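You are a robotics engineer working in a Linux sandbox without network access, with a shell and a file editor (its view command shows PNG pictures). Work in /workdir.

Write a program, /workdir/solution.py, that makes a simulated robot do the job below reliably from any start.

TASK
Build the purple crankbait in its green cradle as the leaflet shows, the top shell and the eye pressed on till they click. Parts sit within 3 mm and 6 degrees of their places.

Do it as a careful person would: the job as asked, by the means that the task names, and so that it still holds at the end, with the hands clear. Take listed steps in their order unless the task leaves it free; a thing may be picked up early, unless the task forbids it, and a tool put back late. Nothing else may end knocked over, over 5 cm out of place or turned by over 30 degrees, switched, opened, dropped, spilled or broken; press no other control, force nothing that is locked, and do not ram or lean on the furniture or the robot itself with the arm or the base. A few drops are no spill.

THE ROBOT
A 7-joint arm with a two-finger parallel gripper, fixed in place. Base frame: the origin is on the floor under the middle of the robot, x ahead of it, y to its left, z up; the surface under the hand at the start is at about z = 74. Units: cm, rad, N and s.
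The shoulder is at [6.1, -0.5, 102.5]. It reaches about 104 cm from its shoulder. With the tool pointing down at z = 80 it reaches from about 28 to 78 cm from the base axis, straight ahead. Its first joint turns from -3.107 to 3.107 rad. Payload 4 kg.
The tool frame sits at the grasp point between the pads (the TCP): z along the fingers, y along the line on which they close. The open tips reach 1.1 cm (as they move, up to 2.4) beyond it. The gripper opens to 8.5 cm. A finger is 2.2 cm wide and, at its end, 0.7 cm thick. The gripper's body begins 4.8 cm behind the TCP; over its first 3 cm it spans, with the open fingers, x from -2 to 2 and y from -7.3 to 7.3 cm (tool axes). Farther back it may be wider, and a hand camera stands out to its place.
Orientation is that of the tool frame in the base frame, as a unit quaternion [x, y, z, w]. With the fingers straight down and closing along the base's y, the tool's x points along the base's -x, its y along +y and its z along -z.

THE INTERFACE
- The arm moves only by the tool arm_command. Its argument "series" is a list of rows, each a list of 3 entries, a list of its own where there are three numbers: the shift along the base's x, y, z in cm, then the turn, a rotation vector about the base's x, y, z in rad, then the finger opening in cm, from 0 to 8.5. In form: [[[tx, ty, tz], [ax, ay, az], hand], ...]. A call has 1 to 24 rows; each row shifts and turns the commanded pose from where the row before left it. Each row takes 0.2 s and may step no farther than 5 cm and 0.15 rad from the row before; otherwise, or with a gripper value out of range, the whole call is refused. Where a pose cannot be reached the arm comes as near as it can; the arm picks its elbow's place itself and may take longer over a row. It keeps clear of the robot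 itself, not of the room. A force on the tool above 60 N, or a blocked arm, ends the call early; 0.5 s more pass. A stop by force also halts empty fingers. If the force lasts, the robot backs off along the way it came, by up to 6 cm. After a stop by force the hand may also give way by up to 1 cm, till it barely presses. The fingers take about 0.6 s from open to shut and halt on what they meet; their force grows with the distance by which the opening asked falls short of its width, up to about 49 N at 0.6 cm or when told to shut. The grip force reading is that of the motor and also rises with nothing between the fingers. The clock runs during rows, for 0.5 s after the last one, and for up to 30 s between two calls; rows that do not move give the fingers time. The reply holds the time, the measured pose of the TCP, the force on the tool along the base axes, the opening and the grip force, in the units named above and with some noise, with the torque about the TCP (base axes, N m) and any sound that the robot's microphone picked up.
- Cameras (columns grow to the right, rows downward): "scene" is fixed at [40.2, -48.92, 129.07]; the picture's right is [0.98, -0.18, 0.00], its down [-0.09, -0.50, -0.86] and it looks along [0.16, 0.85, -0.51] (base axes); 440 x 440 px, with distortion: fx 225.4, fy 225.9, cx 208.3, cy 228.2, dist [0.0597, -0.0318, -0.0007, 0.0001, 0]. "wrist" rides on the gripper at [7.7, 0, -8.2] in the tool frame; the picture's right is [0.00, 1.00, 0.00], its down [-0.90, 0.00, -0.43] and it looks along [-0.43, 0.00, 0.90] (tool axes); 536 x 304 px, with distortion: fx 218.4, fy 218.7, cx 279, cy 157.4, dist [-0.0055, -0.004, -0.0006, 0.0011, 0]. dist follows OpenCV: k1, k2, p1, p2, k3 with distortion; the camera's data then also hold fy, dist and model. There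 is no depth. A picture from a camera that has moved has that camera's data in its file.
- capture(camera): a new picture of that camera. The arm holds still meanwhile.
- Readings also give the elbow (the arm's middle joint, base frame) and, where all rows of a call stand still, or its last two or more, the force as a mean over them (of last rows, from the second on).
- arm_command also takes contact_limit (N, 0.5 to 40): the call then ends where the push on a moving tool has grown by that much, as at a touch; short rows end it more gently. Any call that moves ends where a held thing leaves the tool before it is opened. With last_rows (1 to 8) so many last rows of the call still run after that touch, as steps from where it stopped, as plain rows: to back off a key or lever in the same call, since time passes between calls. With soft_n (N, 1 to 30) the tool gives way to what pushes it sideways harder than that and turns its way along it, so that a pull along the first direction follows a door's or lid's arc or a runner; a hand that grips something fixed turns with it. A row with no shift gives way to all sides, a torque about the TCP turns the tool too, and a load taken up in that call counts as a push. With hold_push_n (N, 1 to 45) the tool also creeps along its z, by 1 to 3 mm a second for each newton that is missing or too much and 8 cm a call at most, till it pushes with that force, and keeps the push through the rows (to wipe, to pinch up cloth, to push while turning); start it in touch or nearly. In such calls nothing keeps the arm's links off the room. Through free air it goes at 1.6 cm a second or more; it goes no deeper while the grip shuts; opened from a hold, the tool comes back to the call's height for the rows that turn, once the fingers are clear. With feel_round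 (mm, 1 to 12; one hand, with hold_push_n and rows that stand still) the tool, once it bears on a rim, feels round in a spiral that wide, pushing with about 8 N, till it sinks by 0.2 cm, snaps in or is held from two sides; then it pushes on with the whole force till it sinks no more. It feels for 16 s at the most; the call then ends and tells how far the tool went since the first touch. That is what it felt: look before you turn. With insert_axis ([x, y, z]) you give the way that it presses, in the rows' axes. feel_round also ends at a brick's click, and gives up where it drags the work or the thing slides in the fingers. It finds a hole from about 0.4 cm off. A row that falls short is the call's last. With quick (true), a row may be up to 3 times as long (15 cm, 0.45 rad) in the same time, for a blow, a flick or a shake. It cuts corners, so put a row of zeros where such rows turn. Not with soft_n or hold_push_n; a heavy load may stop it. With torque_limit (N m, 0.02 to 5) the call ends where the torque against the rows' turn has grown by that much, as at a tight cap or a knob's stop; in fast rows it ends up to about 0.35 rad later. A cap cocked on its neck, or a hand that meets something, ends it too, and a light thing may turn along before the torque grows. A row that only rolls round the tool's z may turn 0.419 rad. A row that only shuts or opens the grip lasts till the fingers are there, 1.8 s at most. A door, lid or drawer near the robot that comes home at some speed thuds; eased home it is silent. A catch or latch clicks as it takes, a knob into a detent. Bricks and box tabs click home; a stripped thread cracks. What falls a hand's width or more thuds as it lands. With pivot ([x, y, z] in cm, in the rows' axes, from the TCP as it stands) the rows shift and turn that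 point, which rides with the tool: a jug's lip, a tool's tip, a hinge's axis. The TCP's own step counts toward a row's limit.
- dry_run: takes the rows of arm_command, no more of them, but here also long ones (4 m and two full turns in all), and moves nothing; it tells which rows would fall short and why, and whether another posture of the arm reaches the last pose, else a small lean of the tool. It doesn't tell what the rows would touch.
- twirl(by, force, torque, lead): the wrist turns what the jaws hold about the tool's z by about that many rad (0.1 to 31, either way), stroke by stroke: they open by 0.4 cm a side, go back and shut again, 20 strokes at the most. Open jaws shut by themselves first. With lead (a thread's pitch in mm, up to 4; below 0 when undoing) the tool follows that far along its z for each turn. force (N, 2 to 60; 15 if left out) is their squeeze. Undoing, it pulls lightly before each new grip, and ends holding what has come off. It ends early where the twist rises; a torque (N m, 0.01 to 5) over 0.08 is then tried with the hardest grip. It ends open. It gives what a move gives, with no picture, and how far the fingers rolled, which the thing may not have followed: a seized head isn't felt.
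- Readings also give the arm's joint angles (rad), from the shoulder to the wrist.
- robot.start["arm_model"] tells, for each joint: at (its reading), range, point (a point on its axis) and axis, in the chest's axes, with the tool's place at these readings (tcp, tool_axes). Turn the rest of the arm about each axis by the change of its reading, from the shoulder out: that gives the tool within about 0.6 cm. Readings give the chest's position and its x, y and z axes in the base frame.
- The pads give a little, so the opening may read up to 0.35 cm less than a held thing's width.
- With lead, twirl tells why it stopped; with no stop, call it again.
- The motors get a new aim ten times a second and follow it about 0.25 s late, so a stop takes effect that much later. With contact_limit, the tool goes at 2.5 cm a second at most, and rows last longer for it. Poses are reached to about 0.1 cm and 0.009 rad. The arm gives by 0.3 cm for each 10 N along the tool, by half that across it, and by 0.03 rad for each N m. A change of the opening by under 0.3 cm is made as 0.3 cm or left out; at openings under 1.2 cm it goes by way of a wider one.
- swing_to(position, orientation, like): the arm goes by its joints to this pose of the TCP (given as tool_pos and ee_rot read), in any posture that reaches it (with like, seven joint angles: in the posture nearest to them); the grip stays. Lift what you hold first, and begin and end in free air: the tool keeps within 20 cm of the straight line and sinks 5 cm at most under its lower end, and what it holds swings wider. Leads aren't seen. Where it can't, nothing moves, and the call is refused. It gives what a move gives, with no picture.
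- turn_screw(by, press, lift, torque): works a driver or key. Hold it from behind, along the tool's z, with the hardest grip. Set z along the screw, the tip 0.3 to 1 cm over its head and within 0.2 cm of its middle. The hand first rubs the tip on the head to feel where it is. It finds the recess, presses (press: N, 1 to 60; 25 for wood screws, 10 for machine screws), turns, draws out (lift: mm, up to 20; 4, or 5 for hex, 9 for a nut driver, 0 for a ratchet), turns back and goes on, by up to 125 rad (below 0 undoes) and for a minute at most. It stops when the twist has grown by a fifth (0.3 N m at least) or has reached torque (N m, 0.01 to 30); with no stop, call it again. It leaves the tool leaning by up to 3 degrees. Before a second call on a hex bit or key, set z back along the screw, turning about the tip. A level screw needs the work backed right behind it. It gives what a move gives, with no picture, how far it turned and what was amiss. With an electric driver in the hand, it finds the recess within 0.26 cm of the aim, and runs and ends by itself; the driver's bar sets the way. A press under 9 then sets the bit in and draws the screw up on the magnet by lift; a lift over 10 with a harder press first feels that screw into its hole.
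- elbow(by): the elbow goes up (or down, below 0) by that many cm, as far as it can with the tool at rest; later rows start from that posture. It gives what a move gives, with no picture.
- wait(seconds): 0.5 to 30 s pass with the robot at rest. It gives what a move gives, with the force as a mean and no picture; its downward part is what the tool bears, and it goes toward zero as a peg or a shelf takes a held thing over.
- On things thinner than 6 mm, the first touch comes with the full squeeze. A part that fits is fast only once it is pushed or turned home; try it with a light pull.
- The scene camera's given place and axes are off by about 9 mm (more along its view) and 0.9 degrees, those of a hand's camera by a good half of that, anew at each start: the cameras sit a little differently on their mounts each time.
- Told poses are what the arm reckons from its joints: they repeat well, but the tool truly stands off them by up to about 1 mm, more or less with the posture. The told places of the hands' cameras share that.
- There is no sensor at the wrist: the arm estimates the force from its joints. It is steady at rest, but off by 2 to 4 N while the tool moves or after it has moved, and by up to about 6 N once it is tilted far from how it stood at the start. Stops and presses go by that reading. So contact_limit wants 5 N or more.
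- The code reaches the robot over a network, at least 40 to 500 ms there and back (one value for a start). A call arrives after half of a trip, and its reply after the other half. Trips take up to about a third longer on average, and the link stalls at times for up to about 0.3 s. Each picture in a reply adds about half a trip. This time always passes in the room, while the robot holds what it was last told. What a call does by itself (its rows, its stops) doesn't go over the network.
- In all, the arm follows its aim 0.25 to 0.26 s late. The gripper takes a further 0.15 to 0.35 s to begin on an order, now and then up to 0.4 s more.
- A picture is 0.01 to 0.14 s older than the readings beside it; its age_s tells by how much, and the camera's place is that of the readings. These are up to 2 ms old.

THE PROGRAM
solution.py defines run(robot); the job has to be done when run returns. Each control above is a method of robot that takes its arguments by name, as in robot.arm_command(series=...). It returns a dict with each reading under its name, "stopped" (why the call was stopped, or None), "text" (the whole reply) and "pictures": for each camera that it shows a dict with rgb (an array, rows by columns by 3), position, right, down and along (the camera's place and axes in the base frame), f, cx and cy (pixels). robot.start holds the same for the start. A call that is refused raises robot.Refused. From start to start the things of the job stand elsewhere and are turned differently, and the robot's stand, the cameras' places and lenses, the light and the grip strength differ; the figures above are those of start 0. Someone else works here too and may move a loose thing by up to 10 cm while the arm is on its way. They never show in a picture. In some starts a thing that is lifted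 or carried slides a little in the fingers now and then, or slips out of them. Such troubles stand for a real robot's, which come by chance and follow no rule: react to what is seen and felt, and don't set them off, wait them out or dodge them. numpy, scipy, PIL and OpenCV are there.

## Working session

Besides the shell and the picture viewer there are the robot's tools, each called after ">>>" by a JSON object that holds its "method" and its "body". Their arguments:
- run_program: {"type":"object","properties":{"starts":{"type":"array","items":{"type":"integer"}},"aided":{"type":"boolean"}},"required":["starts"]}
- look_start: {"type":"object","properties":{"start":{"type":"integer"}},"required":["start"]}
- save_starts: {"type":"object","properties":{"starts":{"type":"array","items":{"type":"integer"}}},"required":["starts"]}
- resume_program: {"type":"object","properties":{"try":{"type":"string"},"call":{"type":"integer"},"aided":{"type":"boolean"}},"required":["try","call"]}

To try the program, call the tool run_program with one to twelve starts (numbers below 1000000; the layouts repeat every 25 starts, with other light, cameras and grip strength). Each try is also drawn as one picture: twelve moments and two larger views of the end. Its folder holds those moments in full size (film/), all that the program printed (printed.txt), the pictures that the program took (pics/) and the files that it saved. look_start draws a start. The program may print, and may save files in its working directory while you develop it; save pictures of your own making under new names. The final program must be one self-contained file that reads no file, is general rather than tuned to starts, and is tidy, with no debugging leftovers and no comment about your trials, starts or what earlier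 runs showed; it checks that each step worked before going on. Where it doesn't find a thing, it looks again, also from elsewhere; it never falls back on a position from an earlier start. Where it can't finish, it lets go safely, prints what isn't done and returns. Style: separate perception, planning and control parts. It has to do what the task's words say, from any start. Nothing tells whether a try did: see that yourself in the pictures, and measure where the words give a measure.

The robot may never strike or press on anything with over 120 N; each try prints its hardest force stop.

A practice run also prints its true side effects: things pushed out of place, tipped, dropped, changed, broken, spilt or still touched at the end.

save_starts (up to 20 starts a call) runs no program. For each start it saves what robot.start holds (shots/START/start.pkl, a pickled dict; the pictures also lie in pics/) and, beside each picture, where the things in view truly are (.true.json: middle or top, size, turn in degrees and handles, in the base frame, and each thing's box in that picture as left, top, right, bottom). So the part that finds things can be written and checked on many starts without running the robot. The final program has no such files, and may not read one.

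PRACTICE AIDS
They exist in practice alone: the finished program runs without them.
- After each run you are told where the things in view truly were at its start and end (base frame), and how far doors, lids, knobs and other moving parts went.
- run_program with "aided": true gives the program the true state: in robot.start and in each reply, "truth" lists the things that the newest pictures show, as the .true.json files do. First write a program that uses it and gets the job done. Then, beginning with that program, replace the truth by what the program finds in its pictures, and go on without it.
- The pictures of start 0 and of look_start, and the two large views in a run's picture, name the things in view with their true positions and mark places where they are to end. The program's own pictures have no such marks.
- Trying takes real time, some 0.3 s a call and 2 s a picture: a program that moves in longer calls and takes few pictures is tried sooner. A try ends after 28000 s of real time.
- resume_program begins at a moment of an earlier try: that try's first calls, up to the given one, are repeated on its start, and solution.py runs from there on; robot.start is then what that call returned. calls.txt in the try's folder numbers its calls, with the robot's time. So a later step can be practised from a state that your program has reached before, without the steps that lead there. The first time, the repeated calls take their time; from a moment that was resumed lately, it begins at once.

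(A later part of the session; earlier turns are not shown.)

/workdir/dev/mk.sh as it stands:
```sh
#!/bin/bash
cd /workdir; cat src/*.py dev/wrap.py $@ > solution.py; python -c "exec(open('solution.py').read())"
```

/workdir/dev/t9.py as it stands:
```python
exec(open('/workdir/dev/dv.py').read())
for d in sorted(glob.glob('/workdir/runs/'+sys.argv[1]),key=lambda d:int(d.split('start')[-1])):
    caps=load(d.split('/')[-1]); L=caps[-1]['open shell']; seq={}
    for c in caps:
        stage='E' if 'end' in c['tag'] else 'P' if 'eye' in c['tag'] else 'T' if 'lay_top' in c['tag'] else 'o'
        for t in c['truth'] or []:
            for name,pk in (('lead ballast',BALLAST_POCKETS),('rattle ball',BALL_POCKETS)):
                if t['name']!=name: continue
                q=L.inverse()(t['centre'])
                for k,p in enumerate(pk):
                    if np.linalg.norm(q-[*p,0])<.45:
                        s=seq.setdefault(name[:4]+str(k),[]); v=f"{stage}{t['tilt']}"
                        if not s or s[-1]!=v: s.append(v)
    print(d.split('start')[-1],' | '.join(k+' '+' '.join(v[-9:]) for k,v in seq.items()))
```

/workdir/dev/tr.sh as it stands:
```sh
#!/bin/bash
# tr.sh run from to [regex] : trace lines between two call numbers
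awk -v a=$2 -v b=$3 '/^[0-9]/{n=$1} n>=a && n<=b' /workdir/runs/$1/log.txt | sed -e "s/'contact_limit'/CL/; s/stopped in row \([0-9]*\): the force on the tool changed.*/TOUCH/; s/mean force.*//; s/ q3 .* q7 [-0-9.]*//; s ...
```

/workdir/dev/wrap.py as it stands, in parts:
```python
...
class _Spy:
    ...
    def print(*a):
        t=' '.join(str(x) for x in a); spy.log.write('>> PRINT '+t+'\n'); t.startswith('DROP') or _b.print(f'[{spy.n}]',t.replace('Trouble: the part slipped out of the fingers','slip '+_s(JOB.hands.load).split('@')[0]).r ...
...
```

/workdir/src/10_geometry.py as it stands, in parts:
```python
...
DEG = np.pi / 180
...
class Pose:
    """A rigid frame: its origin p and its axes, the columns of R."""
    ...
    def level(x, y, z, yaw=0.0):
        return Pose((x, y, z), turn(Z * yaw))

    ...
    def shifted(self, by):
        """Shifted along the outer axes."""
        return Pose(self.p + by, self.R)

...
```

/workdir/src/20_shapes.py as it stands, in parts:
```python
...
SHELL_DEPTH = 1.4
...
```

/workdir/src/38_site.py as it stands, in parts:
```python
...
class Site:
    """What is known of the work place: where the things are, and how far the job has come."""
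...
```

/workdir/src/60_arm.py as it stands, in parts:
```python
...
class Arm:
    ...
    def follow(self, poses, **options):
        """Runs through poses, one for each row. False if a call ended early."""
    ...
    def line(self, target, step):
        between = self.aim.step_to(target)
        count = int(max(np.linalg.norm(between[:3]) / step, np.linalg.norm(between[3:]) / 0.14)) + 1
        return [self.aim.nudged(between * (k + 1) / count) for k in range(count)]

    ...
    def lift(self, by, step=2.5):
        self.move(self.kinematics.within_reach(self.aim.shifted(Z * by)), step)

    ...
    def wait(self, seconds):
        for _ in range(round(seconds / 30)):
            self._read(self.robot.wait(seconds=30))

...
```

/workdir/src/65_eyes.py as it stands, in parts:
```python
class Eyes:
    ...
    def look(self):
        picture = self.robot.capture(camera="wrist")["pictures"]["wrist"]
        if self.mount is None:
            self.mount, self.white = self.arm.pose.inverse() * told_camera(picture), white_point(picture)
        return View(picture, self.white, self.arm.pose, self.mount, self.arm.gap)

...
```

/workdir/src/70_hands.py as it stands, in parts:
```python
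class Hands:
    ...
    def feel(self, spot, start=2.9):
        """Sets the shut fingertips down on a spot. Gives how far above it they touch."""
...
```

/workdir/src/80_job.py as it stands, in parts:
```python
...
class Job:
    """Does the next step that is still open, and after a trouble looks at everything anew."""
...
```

```bash
cd /workdir && cat > dev/o_calm.py <<'E'

def _build(self):
    arm,hands=self.arm,self.hands
    arm.opening=0
    def watch(label,n=6):
        out=[]
        for _ in range(n):
            r=SPY.wait(seconds=0.5); out.append([t['tilt'] for t in r.get('truth') or [] if 'lead' in t['name']])
        print('\n'+label,np.array(out).T.tolist())
    self.eyes.look(); watch('start')
    lure=Pose.level(40.7,-45.6,77.2,105*DEG)
    for x,depth in [(1.3,0.1),(1.3,0.5),(1.3,1.2),(-3.5,1.2),(4,1.2)]:
        hands.feel(lure*Pose((x,0,SHELL_DEPTH))); top=arm.aim
        arm.follow(arm.line(top.shifted(-depth*Z),0.05)); watch('held %s %s F%.0f'%(x,depth,arm.force[2]),10)
        arm.follow(arm.line(top.shifted(0.5*Z),0.05)); watch('after')
        arm.lift(2)
Job.build=_build
Site.undone=lambda self:['x']
E
dev/mk.sh dev/o_calm.py; tail -3 runs/035_start111/calls.txt | cut -c1-100
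```

```text
421 951.5 s capture
422 982.3 s wait
423 982.5 s capture
```

>>> {"method": "resume_program", "body": {"try": "035_start111", "call": 402, "aided": true}}

```text
start 111: the program ran to its end; ended at 885 s after 120 calls; force stops 0; side effects: crankbait does not stay where it was left; picture: runs/036_start111/film.png
truly, at the start (base frame, cm): lure cradle middle [40.5, -45.5, 75.2], turned 105.0 degrees; open lure shell middle [55.5, -20.4, 76.6], turned 71.0 degrees; rattle ball middle [18.7, -57.3, 76.5], turned -45.0 degrees; rattle ball middle [15.2, -60.8, 76.5], turned -45.0 degrees; rattle ball middle [11.7, -64.4, 76.5], turned -45.0 degrees; lead ballast middle [27.4, -65.8, 76.7], turned -45.0 degrees; lead ballast middle [23.9, -69.4, 76.7], turned -45.0 degrees; brass swivel middle [22.6, -61.1, 76.5], turned -45.0 degrees; brass swivel middle [19.1, -64.7, 76.5], turned -45.0 degrees; brass swivel middle [15.6, -68.3, 76.5], turned -45.0 degrees; diving lip middle [20.2, -74.9, 77.2], turned -45.0 degrees; top lure shell middle [63.7, -31.6, 76.5], turned -126.0 degrees; crankbait eye middle [10.4, -68.8, 76.3], turned -135.0 degrees; fittings board middle [19.6, -66.6, 75.2], turned -135.0 degrees
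truly, at the end (base frame, cm): lure cradle middle [40.5, -45.5, 75.2], turned 105.0 degrees; brass swivel middle [43.3, -46.1, 77.2], turned 16.0 degrees; brass swivel middle [38.6, -37.8, 77.2], turned 106.0 degrees; diving lip middle [45.7, -52.4, 77.2], turned -28.0 degrees; top lure shell middle [40.8, -45.6, 77.9], turned 105.0 degrees; shell board middle [59.6, -28.6, 75.3], turned -126.0 degrees; crankbait leaflet middle [60.5, -65.3, 87.3], turned -135.0 degrees; fittings board middle [19.6, -66.6, 75.2], turned -134.0 degrees
[7] 
start [[15, 15, 15, 15, 15, 15], [10, 24, 5, 25, 9, 25]]; [22] 
held 1.3 0.1 F1 [[15, 15, 15, 15, 15, 15, 15, 15, 15, 15], [9, 8, 11, 26, 19, 10, 29, 18, 9, 28]]; [29] 
after [[15, 15, 15, 15, 15, 15], [18, 16, 12, 7, 9, 18]]; [43] 
held 1.3 0.5 F8 [[15, 15, 15, 15, 15, 15, 15, 15, 15, 15], [27, 28, 9, 28, 19, 18, 28, 18, 28, 28]]; [50] 
after [[15, 15, 15, 15, 15, 15], [25, 21, 19, 6, 20, 22]]; [65] 
held 1.3 1.2 F20 [[15, 15, 15, 15, 15, 15, 15, 15, 15, 15], [9, 7, 7, 8, 10, 15, 15, 26, 27, 26]]; [73] 
after [[15, 15, 15, 15, 15, 15], [24, 5, 23, 25, 6, 25]]; [87] 
held -3.5 1.2 F19 [[15, 15, 15, 15, 15, 15, 15, 15, 15, 15], [22, 27, 27, 26, 28, 10, 13, 27, 20, 13]]; [95] 
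after [[15, 15, 15, 15, 15, 15], [14, 27, 21, 8, 24, 6]]; [110] 
held 4 1.2 F20 [[15, 15, 15, 15, 15, 15, 15, 15, 15, 15], [20, 24, 26, 20, 6, 7, 22, 25, 14, 16]]; [118] 
after [[15, 15, 15, 15, 15, 15], [22, 23, 27, 13, 9, 21]]; [120] Not done: x.;
```

```bash
cd /workdir && dev/tr.sh 035_start111 333 356 '^[0-9]|_touch|press|feel' 170; python dev/t9.py '022*' | grep -o "^[0-9]* \|lead[01] [^|]*" | paste - - - 
```

```text
333 {d: [0.0, -0.0, -1.61], g: 4.12} p[41.41, -48.24, 80.35] F[-1.1, -0.3, -1.4] gap 5.21/39.3 
334 capture #55
335 {d: [0.03, 0.05, -0.19], g: 4.12} p[41.46, -48.12, 80.14] F[-1.4, -0.3, -1.6] gap 5.21/39.3 
336 {CL: 6.0, d: [0.0, -0.0, -1.9], g: 4.12} p[41.48, -48.16, 79.14] F[0.0, -0.4, 0.2] gap 5.21/39.1 TOUCH
_touch_down([ 41.46 -48.13 78.96] y-75 p-0 r-179, 1.20) = 0.18 
337 {d: [0.0, 0.0, 0.0], g: 6.21} p[41.48, -48.16, 79.15] F[-0.1, -0.4, -0.5] gap 6.19/0.0 
338 {d: [0.0, 0.0, 3.0], g: 6.21} p[41.48, -48.13, 82.13] F[0.0, -0.4, -1.0] gap 6.19/0.1 
339 capture #56
press_top_shell()
340 {d: [0.0, 0.0, 0.0], g: 0.0} p[41.49, -48.15, 82.14] F[0.1, -0.7, -1.1] gap 0.0/31.6 
341 {d: [-0.61, 2.12, 1.15], g: 0.0} p[40.81, -46.06, 83.31] F[0.8, -1.5, -0.6] gap 0.0/31.4 
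342 {CL: 6.0, d: [0.01, 0.01, -3.11], g: 0.0} p[40.87, -46.0, 81.05] F[-1.2, -0.3, 0.5] gap 0.0/31.8 TOUCH
feel([ 40.87 -46.03 78.49] y106 p0 r0) = 0.16 
343 {d: [0.0, 0.0, -0.2], g: 0.0} p[40.87, -46.02, 81.05] F[-1.5, 0.2, 2.8] gap 0.0/31.1 
344 {d: [0.0, 0.0, -0.2], g: 0.0} p[40.88, -46.02, 81.04] F[-2.1, 1.1, 5.9] gap 0.0/31.4 
345 {d: [0.0, 0.0, -0.2], g: 0.0} p[40.89, -46.03, 81.04] F[-2.9, 2.1, 9.2] gap 0.0/28.6 
346 {d: [0.0, 0.0, -0.2], g: 0.0} p[40.89, -46.04, 81.04] F[-3.6, 3.2, 12.4] gap 0.0/29.0 
347 {d: [0.0, 0.0, -0.2], g: 0.0} p[40.9, -46.04, 81.03] F[-4.4, 4.2, 15.7] gap 0.0/29.3 
348 {d: [0.0, 0.0, -0.2], g: 0.0} p[40.9, -46.04, 81.03] F[-5.0, 5.2, 18.9] gap 0.0/28.4 
349 {d: [0.0, 0.0, -0.2], g: 0.0} p[40.9, -46.05, 81.02] F[-5.9, 6.1, 22.2] gap 0.0/28.7 
350 {d: [0.0, 0.0, -0.2], g: 0.0} p[40.91, -46.05, 81.02] F[-6.5, 7.3, 25.4] gap 0.0/28.9 
351 {d: [0.0, 0.0, -0.2], g: 0.0} p[40.91, -46.05, 81.01] F[-7.2, 8.2, 28.4] gap 0.0/28.9 
352 {d: [0.0, 0.0, -0.2], g: 0.0} p[40.86, -46.02, 80.94] F[-8.3, 10.1, 33.0] gap 0.0/31.2 heard: snap
353 {d: [0.0, 0.0, 2.5], g: 0.0} p[40.83, -45.95, 81.54] F[-1.0, -1.6, -0.7] gap 0.0/31.6 
press() = True 
354 {d: [0.0, 0.0, 2.0], g: 0.0} p[40.8, -46.01, 83.55] F[-0.6, -0.7, -1.3] gap 0.0/31.6 
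355 {d: [0.0, -0.0, 3.45], g: 0.0} p[40.79, -46.02, 87.04] F[-1.4, -0.4, -1.0] gap 0.0/31.1 
356 swing t593.9 {} p[9.1, -67.34, 87.02] F[-0.2, 0.1, -0.7] gap 0.0/31.5 
0 	lead0 T16 o16 T16 o16 T16 T15 P15 P14 E14 	lead1 T12 o12 T12 o12 T12 T8 P10 P11 E11 
2 	lead0 o16 o15 o17 o15 o16 o15 T15 P15 E15 	lead1 o2 o15 o13 o15 o14 o15 T15 P14 E14 
4 	lead0 o15 o16 o17 o15 T15 	lead1 o15 o16 o10 o15 T15 
5 	lead0 o4 o7 o15 o14 T14 P14 E14 	lead1 o15 T15 P15 E15 
6 	lead0 o15 o6 E6 	lead1 o11 E11 
7 	lead0 o15 T15 	lead1 o3 o6 o10 o13 o11 T11 
8 	lead0 o9 o15 o10 o8 o7 o6 o15 o16 T16 	lead1 o134 o132 o135 T135 
9 	lead0 o12 o15 o14 o15 o14 T14 	lead1 o15 o14 o15 o14 T14 
10 	lead0 o8 o11 o14 E14 	lead1 o15 o11 o15 
11 	lead0 o15 o13 o11 o12 o13 T13 T15 P15 E15 	lead1 o15 o17 o16 o17 o14 T14 T19 P15 E15 
12 	lead0 o15 T15 o15 T15 	lead1 o15 T15 o15 T15 
13 	lead0 o15 o2 o12 o15 o14 T14 	lead1 o15 o11 o15 T15 
```

```bash
cd /workdir && ls && wc -l src/*.py && cat dev/mk.sh
```

```text
dev
dump.py
pics
runs
shots
solution.py
src
start0
   140 src/10_geometry.py
   186 src/20_shapes.py
   208 src/30_vision.py
   145 src/35_search.py
   205 src/37_parts.py
   143 src/38_site.py
    94 src/40_kin.py
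   201 src/45_plan.py
   168 src/60_arm.py
   179 src/65_eyes.py
   191 src/70_hands.py
   233 src/80_job.py
  2093 total
#!/bin/bash
cd /workdir; cat src/*.py dev/wrap.py $@ > solution.py; python -c "exec(open('solution.py').read())"
```

```bash
cd /workdir && cat src/80_job.py
```

```text
# ======================================================================================
# The job
# ======================================================================================

def rings(*radii):
    return [radius * direction(k * np.pi / 4)[:2] for radius in radii for k in (0, 4, 2, 6, 1, 5, 3, 7)]


# Shifts, in a part's own frame, that are tried in turn where it catches on the rim of its seat.
LENGTHWISE = [(x, 0) for x in (0, 0.13, -0.13, 0.26, -0.26, 0.4, -0.4)]
SHIFTS = {
    OPEN_SHELL: [(0, 0)] + rings(0.2),
    BALLAST: LENGTHWISE, BALL: LENGTHWISE[:3], SWIVEL: LENGTHWISE,
    LIP: [(x, y) for xs, ys in [((0, 0.2), (0, 0.06, -0.06)), ((0.1,), (0.12, -0.12, 0.19, -0.19)),
                                ((0.4,), (0, 0.07, -0.07))] for x in xs for y in ys],
    TOP_SHELL: [LIP_SLOT.R[:2, :2] @ (along, across) for along, acrosses in
                [(0, (0.04, 0.1, -0.02, 0.07, 0.01, 0.16, -0.08)), (0.12, (0.07, 0)), (-0.12, (0.07, 0))]
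                for across in acrosses],
    EYE: [(0, 0)] + rings(0.11, 0.22, 0.33)}


class Job:
    """Does the next step that is still open, and after a trouble looks at everything anew."""

    MOST_TROUBLES = 24
    MOST_ATTEMPTS = 14
    RATTLE_TIME = 300  # for which the loose weights may go on rocking in the closed lure

    def __init__(self, robot):
        self.site, self.arm = Site(), Arm(robot)
        self.eyes = Eyes(robot, self.arm, self.site)
        self.planner = Planner(self.arm.kinematics, self.site)
        self.hands = Hands(self.arm, self.eyes, self.planner, self.site)
        self.failures = (Trouble, robot.Refused)
        self.clicks_before_eye = 0
        self.shaken = False

    def build(self):
        for _ in range(self.MOST_TROUBLES):
            try:
                self.hands.empty()
                self.survey()
                while self.site.undone():
                    self.next_step()
                return
            except self.failures as trouble:
                print(f"Trouble: {trouble}")
                if isinstance(trouble, Hopeless):
                    return

    def withdraw(self):
        """Lets go of anything that is held and takes the hand clear of the work."""
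        for step in (self.hands.empty, self.hands.empty, lambda: self.arm.rise(TABLE + 22)):
            try:
                step()
            except self.failures as trouble:
                print(f"Trouble: {trouble}")

    def survey(self):
        site, eyes = self.site, self.eyes
        if not eyes.calibrated:
            eyes.calibrate()
        elif not site.shell_seated:
            eyes.find(CRADLE, site.at[CRADLE].p)
        cradle = site.at[CRADLE].p
        for thing, aside, outward in [(TOP_SHELL, 0.48, 10), (OPEN_SHELL, 0.52, 10), (BOARD, -0.45, 0)]:
            if thing is not OPEN_SHELL or not site.top_laid:
                eyes.find(thing, site.at[thing].p if thing in site.at else eyes.beside(cradle, aside, outward))
            if thing is TOP_SHELL and site.top_shell_in_the_way():
                self.shaken = True
                self.hands.set_aside(TOP_SHELL)
        if SHELL_BOARD in site.at or not site.shell_seated:
            eyes.find_shell_board(site.at.get(SHELL_BOARD, site.at[TOP_SHELL]).p)

    def next_step(self):
        site = self.site
        waiting = [part for part in site.parts if part.seat is None]
        if not site.shell_seated:
            self.seat_open_shell()
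        elif waiting and (waiting[0].kind is not EYE or site.top_pressed):
            self.seat_fitting(waiting[0])
        elif not site.top_laid:
            if self.fittings_sit_well():
                self.lay_top_shell()
        elif not site.top_pressed:
            self.press_top_shell()
        else:
            self.press_eye()

    def look_at_lure(self):
        """A close view of the lure, in which its pose is measured anew."""
        lure = self.site.lure
        self.arm.go(self.planner.stand_off(self.planner.tips_on(self.site.at[lure], self.arm.pose), 0, 8))
        view = self.eyes.look()
        if not self.eyes.track(lure, view, SETTLED):
            raise Trouble(f"the {lure.name} is not where it was")
        return view

    def seat_open_shell(self):
        site, hands = self.site, self.hands
        hold = hands.take_shell(OPEN_SHELL, site.at[CRADLE] * SHELL_IN_CRADLE)
        hold = hands.bring(CRADLE, lambda base: self.planner.stand_off(base * SHELL_IN_CRADLE * hold.inverse()), hold)
        goal = site.at[CRADLE] * SHELL_IN_CRADLE
        hands.lower(goal, hold, 1.0, SHIFTS[OPEN_SHELL], 0.2)
        hands.let_go(1.0)
        site.update(OPEN_SHELL, goal)
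        heights = [hands.height_at(goal * Pose((x, 0, 0))) for x in (-3, 2)]
        self.look_at_lure()
        pose = site.at[OPEN_SHELL]
        if np.abs(heights).max() > 0.3 or pose.distance(goal) > 0.45 or pose.angle(goal) > 3 * DEG:
            raise Trouble("the open shell does not sit in the cradle")
        site.face_z = goal.p[2] + np.mean(heights)
        site.update(OPEN_SHELL, pose)

    def seat_fitting(self, part):
        site, hands, kind = self.site, self.hands, part.kind
        if part.astray is not None and self.found_in_seat(part):
            return
        seat = site.free_seats(kind)[0]
        part.attempts += 1
        if part.attempts > self.MOST_ATTEMPTS:
            raise Hopeless(f"the {kind.name} cannot be brought into its seat")
        grip = self.planner.seating_grip(part, seat)
        if part.astray is not None and (grip is None or grip.doubts):
            options = filter(None, [grip, self.planner.turning_grip(part), self.planner.moving_grip(part)])
            surest = min(options, key=lambda option: option.doubts, default=None)
            if surest is not grip:
                return hands.turn_part(part, surest)
        if grip is None:
            part.astray = site.pose_of(part)
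            raise Trouble(f"the {kind.name} lies where it cannot be gripped")
        hold = hands.take_part(part, grip)
        tool = grip.goal * hold.inverse()
        hands.bring(site.lure, lambda base: self.planner.stand_off(base * tool, 0 if kind is LIP else 1), hold)
        goal = site.at[site.lure] * grip.goal
        # The fingers may come down on the shell first; the part then drops the rest of the way.
        fingers_first = max(0, -lowest_tip(hold.inverse(), grip.width)) * (kind is not LIP)
        hands.lower(goal, hold, kind.depth + 0.35, SHIFTS[kind], (fingers_first + kind.depth) / 2)
        hands.let_go(0.4)
        site.left_at(part, goal.p)
        if self.sits_in(kind, seat):
            part.astray, part.seat = None, seat

    def found_in_seat(self, part):
        """Finds a fitting that is astray. True if it has fallen into a seat of its kind."""
        site, kind = self.site, part.kind
        while True:
            self.eyes.find_part(part)
            lure = site.at[site.lure]
            seats = [seat for other in SEATS for seat in site.free_seats(other)
                     if (other is EYE) == site.top_laid and level_distance(lure(seat.p), part.astray.p) < 0.6]
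            if not seats:
                return False
            if seats[0] in SEATS[kind] and self.sits_in(kind, seats[0]):
                part.astray, part.seat = None, seats[0]
                return True
            # An empty pocket can look like a grey part.
            if kind not in GREY_KINDS or self.hands.height_at(lure * seats[0]) > 0.25:
                self.eyes.find_part(part)
                return False
            part.not_at.append(part.astray.p)

    def sits_in(self, kind, seat):
        """Whether a fitting sits home in a seat, by feel and by sight."""
        pose = self.site.at[self.site.lure] * seat
        if kind in (BALLAST, BALL, SWIVEL) and not -0.3 < self.hands.height_at(pose) - kind.depth < 0.17:
            return False
        return kind in GREY_KINDS or self.eyes.shows_seated(kind, pose)

    def fittings_sit_well(self):
        """Looks the filled shell over before it is closed; a part that is amiss counts as astray."""
        view = self.look_at_lure()
        inside = [part for part in self.site.parts if part.seat is not None]
        for part in inside:
            pose = self.site.pose_of(part)
            doubtful = self.shaken or part.kind.check([view], pose).score < part.kind.sure
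            if doubtful and not self.sits_in(part.kind, part.seat):
                self.site.left_at(part, pose.p)
        self.shaken = False
        return all(part.seat is not None for part in inside)

    def lay_top_shell(self):
        site, hands = self.site, self.hands
        hold = hands.take_shell(TOP_SHELL, site.at[OPEN_SHELL])
        hold = hands.bring(OPEN_SHELL, lambda base: self.planner.stand_aside(base * hold.inverse()), hold)
        hands.lower(site.at[OPEN_SHELL], hold, 1.2, SHIFTS[TOP_SHELL], 0.36)
        hands.let_go(1.0)
        site.update(TOP_SHELL, site.at[OPEN_SHELL])
        seen = self.eyes.track(TOP_SHELL, self.eyes.look(), STANDING)
        if not seen or level_distance(site.at[TOP_SHELL].p, site.at[OPEN_SHELL].p) > 0.6:
            raise Trouble("the top shell does not lie on the open shell")
        site.top_laid = True
        site.update(TOP_SHELL, site.at[OPEN_SHELL])

    def press_top_shell(self):
        site, clicks = self.site, self.arm.clicks
        for x in (-0.6, -3.8, 2.6, -0.6):
            if self.hands.feel(site.at[TOP_SHELL] * Pose((x, 0, SHELL_DEPTH))) < 0.8:
                self.arm.press()
            self.arm.lift(2.0)
            if self.arm.clicks > clicks:
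                site.top_pressed, self.clicks_before_eye = True, self.arm.clicks
                return
        site.top_laid = False
        raise Trouble("the top shell did not click")

    def press_eye(self):
        eye = self.site.parts[-1]
        pose = self.site.pose_of(eye)
        height = self.hands.feel(pose * Pose(Z * EYE_HEAD[:, 2].max()))
        if self.arm.clicks == self.clicks_before_eye and height > -0.3:
            self.arm.press()
        self.arm.lift(2.0)
        if not self.sits_in(EYE, eye.seat):
            self.site.left_at(eye, pose.p)
            raise Trouble("the eye is not in its hole")
        if self.arm.clicks == self.clicks_before_eye:
            raise Trouble("the eye did not click")
        self.site.eye_pressed = True


def run(robot):
    job = Job(robot)
    try:
        job.build()
    finally:
        job.withdraw()
    undone = job.site.undone()
    if not undone:
        job.arm.wait(job.RATTLE_TIME)
    print(f"Not done: {'; '.join(undone)}." if undone else "The crankbait is built.")
```

```bash
cd /workdir && cat src/70_hands.py src/60_arm.py
```

```text
class Hands:
    """Picks things up, brings them to their places and feels how they sit."""

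    def __init__(self, arm, eyes, planner, site):
        self.arm, self.eyes, self.planner, self.site = arm, eyes, planner, site
        self.load = self.taken_at = None

    def _take_up(self, load, grip):
        self.arm.grip(grip.width, grip.slack)
        self.load, self.taken_at = load, self.arm.pose
        self.arm.lift(1.5, 0.5)

    def let_go(self, by):
        self.load = None
        self.arm.release(by)
        self.arm.lift(3.0, 1.0)

    def empty(self):
        """After a trouble: puts what is held back where it was taken, or notes where it fell."""
        try:
            if self.arm.held_width is not None:
                self.arm.go(self.taken_at.shifted(2.5 * Z))
                self.arm.touch(self.taken_at.shifted(-2 * Z))
        except Trouble:
            if self.arm.held_width is not None:
                self.arm.touch(self.arm.aim.shifted(Z * (TABLE - self.arm.aim.p[2])), step=0.4)
        if self.load is not None:
            self.site.left_at(self.load, self.arm.pose(Z * tip_reach(self.arm.gap)))
            self.let_go(1.0)

    def approach(self, thing, tool, opening):
        """Goes to where the hand can take something, and measures the thing in whose frame the tool is given."""
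        self.arm.go(self.planner.stand_off(self.site.at[thing] * tool, up=4), opening)
        view = self.eyes.look()
        if not self.eyes.track(thing, view):
            raise Trouble(f"the {thing.name} is not where it was")
        return view

    def take_shell(self, shell, seat):
        """Picks a shell up so that it reaches a seat, after moving it nearer if need be. Gives the hold."""
        hold = self._grasp_shell(shell, seat)
        if hold is None:
            self.set_aside(shell)
            hold = self._grasp_shell(shell, seat)
        if hold is None:
            raise Trouble(f"no grip on the {shell.name} reaches its seat")
        return hold

    def set_aside(self, shell):
        """Moves a shell to a bare place on the table that is well within reach."""
        table = self.eyes.table_view(self.site.at[shell].p)
        hold = self._grasp_shell(shell, None)
        if hold is None:
            raise Trouble(f"the {shell.name} cannot be gripped")
        lying = Pose(-Z * shell.solids[0][:, 2].min())
        goal = self.planner.bare_spot(table, self.arm.pose, lying * hold.inverse()) * lying
        self.arm.go((goal * hold.inverse()).shifted(4 * Z))
        hold = self.eyes.held_shell(shell, self.eyes.look(), [hold])
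        self._set_down(goal * hold.inverse())
        self.site.update(shell, goal)

    def _set_down(self, tool):
        self.arm.move(tool.shifted(2 * Z))
        self.arm.touch(tool.shifted(-1.0 * Z))
        self.let_go(1.3)

    def _grasp_shell(self, shell, seat):
        """Tries the grips on a shell in turn. Gives its pose in the tool frame, or None."""
        for grip in self.planner.shell_grips(shell, seat)[:3 if seat else 6]:
            self.approach(shell, grip.tool, grip.span + 0.7)
            pose = self.site.at[shell]
            self.arm.move(self.arm.kinematics.within_reach((pose * grip.tool).shifted(2.2 * Z)))
            try:
                self._straddle(shell, grip)
                hold = self.arm.pose.inverse() * pose
                self._take_up(shell, grip)
            except Missed:
                self.let_go(grip.span + 0.5 - self.arm.gap)
                continue
            # A skew grip turns the shell in line with the fingers, wholly or in part.
            skew, pivot = wrap(2 * grip.tool.yaw) / 2, grip.tool(Z * tip_reach(grip.width)) * X
            guesses = [hold * Pose.level(*pivot, skew * share) * Pose(-pivot) for share in (0, 0.5, 1)]
            return self.eyes.held_shell(shell, self.eyes.look(), guesses, JUST_GRIPPED)
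        return None

    def _straddle(self, shell, grip):
        """Lowers the fingers on both sides of a shell, less widely opened if something is in their way."""
        pose = self.site.at[shell]
        for narrow in (False, True):
            if narrow:
                self.arm.lift(0.4)
                self.arm.set_fingers(grip.span + 0.2)
            self.arm.touch(pose * grip.tool, step=0.3)
            if lowest_tip(pose.inverse() * self.arm.pose, self.arm.gap) < self.planner.SHELL_TIPS[shell][2]:
                return
        raise Missed(f"the fingers do not get down beside the {shell.name}")

    def take_part(self, part, grip):
        """Picks a fitting up. Gives its pose in the tool frame."""
        if part.astray is None:
            view = self.approach(BOARD, part.home * grip.tool, grip.span)
            if part.kind.check([view], self.site.pose_of(part)).score < 0.7 * part.kind.sure:
                part.astray = self.site.pose_of(part)
                raise Trouble(f"the {part.kind.name} is not at its place on the board")
        pose, at_home = self.site.pose_of(part), part.astray is None
        part.astray, tool = pose, pose * grip.tool
        try:
            self._reach_down(tool, grip.span, at_home)
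            miss = tool.step_to(self.arm.pose)[:3] * [1, 0, 1]
            if np.linalg.norm(miss) > 0.3:
                raise Missed(f"the fingers do not get down beside the {part.kind.name}")
            self._take_up(part, grip)
        except Missed:
            part.note_miss(pose.p, tool.R)
            self.let_go(grip.span - self.arm.gap)
            raise
        return grip.hold.shifted(-miss)

    def _reach_down(self, tool, opening, at_home):
        """Lowers the open fingers round a fitting; by feel, unless it stands free at its home."""
        if at_home:
            self.arm.move(tool.shifted(3.2 * Z))
            return self.arm.settle(tool)
        self.arm.go(tool.shifted(5 * Z), opening)
        self.arm.settle(tool.shifted(3.2 * Z))
        if self.arm.touch(tool):
            self.arm.rest()

    def turn_part(self, part, grip):
        """Sets a fitting down on the bare table, as nearly upright as its grip allows."""
        table = self.eyes.table_view(part.astray.p)
        hold = self.take_part(part, grip)
        lowest = min(grip.goal(part.kind.cloud)[:, 2].min(), lowest_tip(grip.goal * hold.inverse(), grip.width))
        lying = grip.goal.shifted(-Z * lowest)
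        goal = self.planner.bare_spot(table, self.arm.pose, lying * hold.inverse()) * lying
        self.arm.go((goal * hold.inverse()).shifted(4 * Z))
        self._set_down(goal * hold.inverse())
        self.site.left_at(part, goal.p)

    def bring(self, base, stance, hold):
        """Carries the load to a stance, given by the pose of its base, and measures that. Gives the hold."""
        for _ in range(3):
            self.arm.go(stance(self.site.at[base]))
            view = self.eyes.look()
            if isinstance(self.load, Thing):
                hold = self.eyes.held_shell(self.load, view, [hold])
            if self.eyes.track(base, view, STANDING if base is CRADLE else SETTLED):
                return hold
            self.eyes.find(base, self.site.at[base].p)
        raise Trouble(f"the {base.name} is not seen from close by")

    def lower(self, goal, hold, start, shifts, low_enough):
        """Lowers the load from a height over its goal, with one shift after another while it catches.

        True if it came low enough; else it is left in touch where it came lowest.
        """
        heights = []
        self.arm.move((goal * hold.inverse()).shifted(Z * (start + 1.8)))
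        for k, shift in enumerate(shifts):
            if isinstance(self.load, Thing) and k % 3 == 0:
                self.arm.move((goal * hold.inverse()).shifted(Z * (start + 0.2)))
                hold = self.eyes.held_shell(self.load, self.eyes.look(), [hold])
            heights.append(self._touch_down(goal * Pose((*shift, 0)) * hold.inverse(), start))
            if heights[-1] < low_enough:
                return True
        lowest = np.argmin(heights + 0.3 * np.linalg.norm(shifts, axis=1))
        return self._touch_down(goal * Pose((*shifts[lowest], 0)) * hold.inverse(), start) < low_enough

    def _touch_down(self, tool, start):
        """How far above a pose the tool is stopped on its way down."""
        self.arm.settle(tool.shifted(Z * start))
        self.arm.touch(tool.shifted(-0.7 * Z))
        return self.arm.pose.p[2] - tool.p[2]

    def feel(self, spot, start=2.9):
        """Sets the shut fingertips down on a spot. Gives how far above it they touch."""
        tool = self.planner.tips_on(spot, self.arm.pose)
        if self.arm.pose.distance(tool) > 8 or self.arm.pose.angle(tool) > 0.6:
            self.arm.go(tool.shifted(4 * Z), 0)
        if self.arm.opening > 0:
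            self.arm.set_fingers(0)
        self.arm.move(tool.shifted(Z * start))
        self.arm.touch(tool.shifted(-0.7 * Z))
        return self.arm.pose.p[2] - tool.p[2]

    def height_at(self, spot):
        height = self.feel(spot)
        self.arm.lift(2.9)
        return height
# ======================================================================================
# Control
# ======================================================================================

class Arm:
    """Moves the tool, keeping track of the commanded pose from which rows count."""

    ROWS_PER_CALL = 24
    SAFE_Z = TABLE + 13
    CARRY_Z = TABLE + 9.5

    def __init__(self, robot):
        self.robot = robot
        self.kinematics = Kinematics(robot.start)
        self.opening = WIDE_OPEN
        self.held_width = None
        self.clicks = 0
        self._read(robot.start)
        self.aim = self.pose

    def _read(self, reply):
        self.pose = Pose(reply["tool_pos"], Rotation.from_quat(reply["ee_rot"]).as_matrix())
        self.force = np.array(reply["contact_force"], float)
        self.gap = reply["finger_gap"]
        self.joints = np.array(reply["joint angles"], float)
        self.stopped = reply["stopped"]
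        self.clicks += any(line.startswith("heard") and ("snap" in line or "click" in line)
                           for line in reply["text"].splitlines())

    def _check_grip(self):
        if self.held_width is None:
            return
        if self.gap < self.opening + 0.4 * (self.held_width - self.opening) or "left the tool" in str(self.stopped):
            self.held_width = None
            raise Trouble("the part slipped out of the fingers")

    def follow(self, poses, **options):
        """Runs through poses, one for each row. False if a call ended early."""
        for first in range(0, len(poses), self.ROWS_PER_CALL):
            rows, aim = [], self.aim
            for pose in poses[first:first + self.ROWS_PER_CALL]:
                rows.append([(pose.p - aim.p).tolist(), turn_vector(pose.R @ aim.R.T).tolist(), float(self.opening)])
                aim = pose
            self._read(self.robot.arm_command(series=rows, **options))
            self.aim = self.pose if self.stopped else aim
            self._check_grip()
            if self.stopped:
                return False
        return True

    def line(self, target, step):
        between = self.aim.step_to(target)
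        count = int(max(np.linalg.norm(between[:3]) / step, np.linalg.norm(between[3:]) / 0.14)) + 1
        return [self.aim.nudged(between * (k + 1) / count) for k in range(count)]

    def _through_air(self, poses):
        """Follows poses on which nothing should be met, and checks the arrival."""
        target = poses[-1]
        if not self.follow(poses):
            raise Missed(f"a move was stopped: {self.stopped}")
        if self.pose.distance(target) > 0.4:
            self.rest()
        if self.pose.distance(target) > 0.6 or self.pose.angle(target) > 0.05:
            self.aim = self.pose
            raise Missed("the arm fell short of a pose")
        self.aim = self.aim.nudged(0.25 * self.aim.step_to(self.pose))

    def move(self, target, step=2.5):
        """A straight move through free air."""
        self._through_air(self.line(target, step))

    def rise(self, z):
        """Goes up to a height, nearer to the shoulder if the reach requires it."""
        if self.pose.p[2] < z - 0.3:
            self.lift(z - self.aim.p[2])

    def lift(self, by, step=2.5):
        self.move(self.kinematics.within_reach(self.aim.shifted(Z * by)), step)

    def go(self, target, opening=WIDE_OPEN):
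        """Goes over the things to a pose: low and gently with a part in the fingers, else by the joints."""
        holding = self.held_width is not None
        z = self.CARRY_Z if holding else self.SAFE_Z
        target, above = (self.kinematics.within_reach(target.shifted(Z * up)) for up in (0, max(0, z - target.p[2])))
        self.rise(z)
        if holding:
            self.travel(above, 2.0)
        else:
            self.swing(above)
            self.opening = min(opening, WIDE_OPEN)
        if above.distance(target) > 0.1:
            self.move(target)
        if not holding and abs(self.gap - self.opening) > 0.35:
            self.set_fingers(self.opening)

    def travel(self, target, step=3.5):
        """Goes round the shoulder to a pose, turning the wrist the way that its range allows."""
        start, end = self.kinematics.polar(self.aim), self.kinematics.polar(target)
        start[5] = self.joints[6] + wrap(start[5] - self.joints[6])
        if abs(end[5]) > 2.95 and end[5] * start[5] < 0:
            end[5] -= np.sign(end[5]) * 2 * np.pi
        end[0] = start[0] + wrap(end[0] - start[0])
        for count in range(2, 200):
            speeds = np.minimum(np.minimum(np.arange(count), np.arange(count)[::-1]) + 1, 3)
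            poses = [self.kinematics.within_reach(self.kinematics.from_polar(start + (end - start) * share))
                     for share in np.cumsum(speeds)[:-1] / speeds.sum()] + [target]
            if all(a.distance(b) < step and a.angle(b) < 0.14 for a, b in zip([self.aim] + poses, poses)):
                break
        self._through_air(poses)

    def swing(self, target):
        """Goes to a high pose by the joints, ending with the elbow up; by rows if that is refused."""
        angles = self.kinematics.posture(target)
        if angles is not None:
            try:
                self._read(self.robot.swing_to(position=target.p.tolist(), like=angles.tolist(),
                                               orientation=Rotation.from_matrix(target.R).as_quat().tolist()))
                self.aim = self.pose
            except self.robot.Refused:
                pass
        if self.pose.distance(target) > 0.5 or self.pose.angle(target) > 0.05:
            self.travel(target)

    def settle(self, target, tolerance=0.035, tries=5):
        """Aims at a nearby pose again until the fingertips stand within a tolerance of it, seen from above."""
        self.move(target, 1.0)
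        tips = Z * tip_reach(self.gap)
        for _ in range(tries):
            if np.linalg.norm((self.pose(tips) - target(tips))[:2]) < tolerance:
                return
            self._through_air([target.shifted(0.15 * Z), target])

    def touch(self, target, limit=6.0, step=0.15):
        """Moves slowly toward a pose. True if something was met on the way."""
        return not self.follow(self.line(target, step), contact_limit=limit)

    def rest(self):
        self.follow([self.aim] * 3)

    def wait(self, seconds):
        for _ in range(round(seconds / 30)):
            self._read(self.robot.wait(seconds=30))

    def set_fingers(self, opening):
        self.opening = float(np.clip(opening, 0, WIDE_OPEN))
        self.rest()

    def grip(self, width, slack):
        """Shuts the fingers on a thing of a known width, which may turn out narrower by the slack."""
        self.set_fingers(0.85 * (width - slack) - 0.25)
        if not 0.89 * (width - slack) - 0.09 < self.gap < 1.11 * width + 0.09:
            raise Missed(f"the fingers shut to {self.gap:.2f} cm on a part {width:.2f} cm wide")
        self.held_width = self.gap

    def release(self, by):
        self.held_width = None
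        self.set_fingers(self.gap + by)

    def press(self, most=52.0):
        """Pushes down harder and harder from a touch. True if it clicked."""
        start, clicks, rest = self.aim, self.clicks, self.force[2]
        for _ in range(20):
            if not self.follow([self.aim.shifted(-0.2 * Z)]) or self.clicks > clicks or self.force[2] - rest > most:
                break
        self.follow(self.line(start.shifted(0.5 * Z), 0.8))
        return self.clicks > clicks
```

```bash
cd /workdir && cat src/*.py > solution.py && python -c "import solution; print(solution.run)" && grep -n "open(\|pickle\|truth\|imwrite" solution.py; md5sum solution.py; cp solution.py /tmp/final_a.py; head -40 solution.py
```

```text
<function run at 0x7f7dd530fec0>
5d92c3fd299fa66fee467db10d817619  solution.py
"""Builds the rattling crankbait in its cradle, in the order of the leaflet.

The parts of this file: geometry, the shapes of the things, perception, planning, control
and the job itself. Lengths are in cm, angles in rad and forces in N.
"""
import cv2
import numpy as np
from scipy.interpolate import PchipInterpolator
from scipy.spatial.transform import Rotation


class Trouble(Exception):
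    """A step did not work out."""


class Missed(Trouble):
    """The hand did not get to a place, or did not get hold of a thing."""


class Hopeless(Trouble):
    """There is no way left to finish the job."""


# ======================================================================================
# Geometry
# ======================================================================================

X, Y, Z = np.eye(3)
DEG = np.pi / 180


def unit(v):
    return v / np.maximum(np.linalg.norm(v, axis=-1, keepdims=True), 1e-9)


def turn(vector):
    return Rotation.from_rotvec(vector).as_matrix()


def turn_vector(matrix):
```

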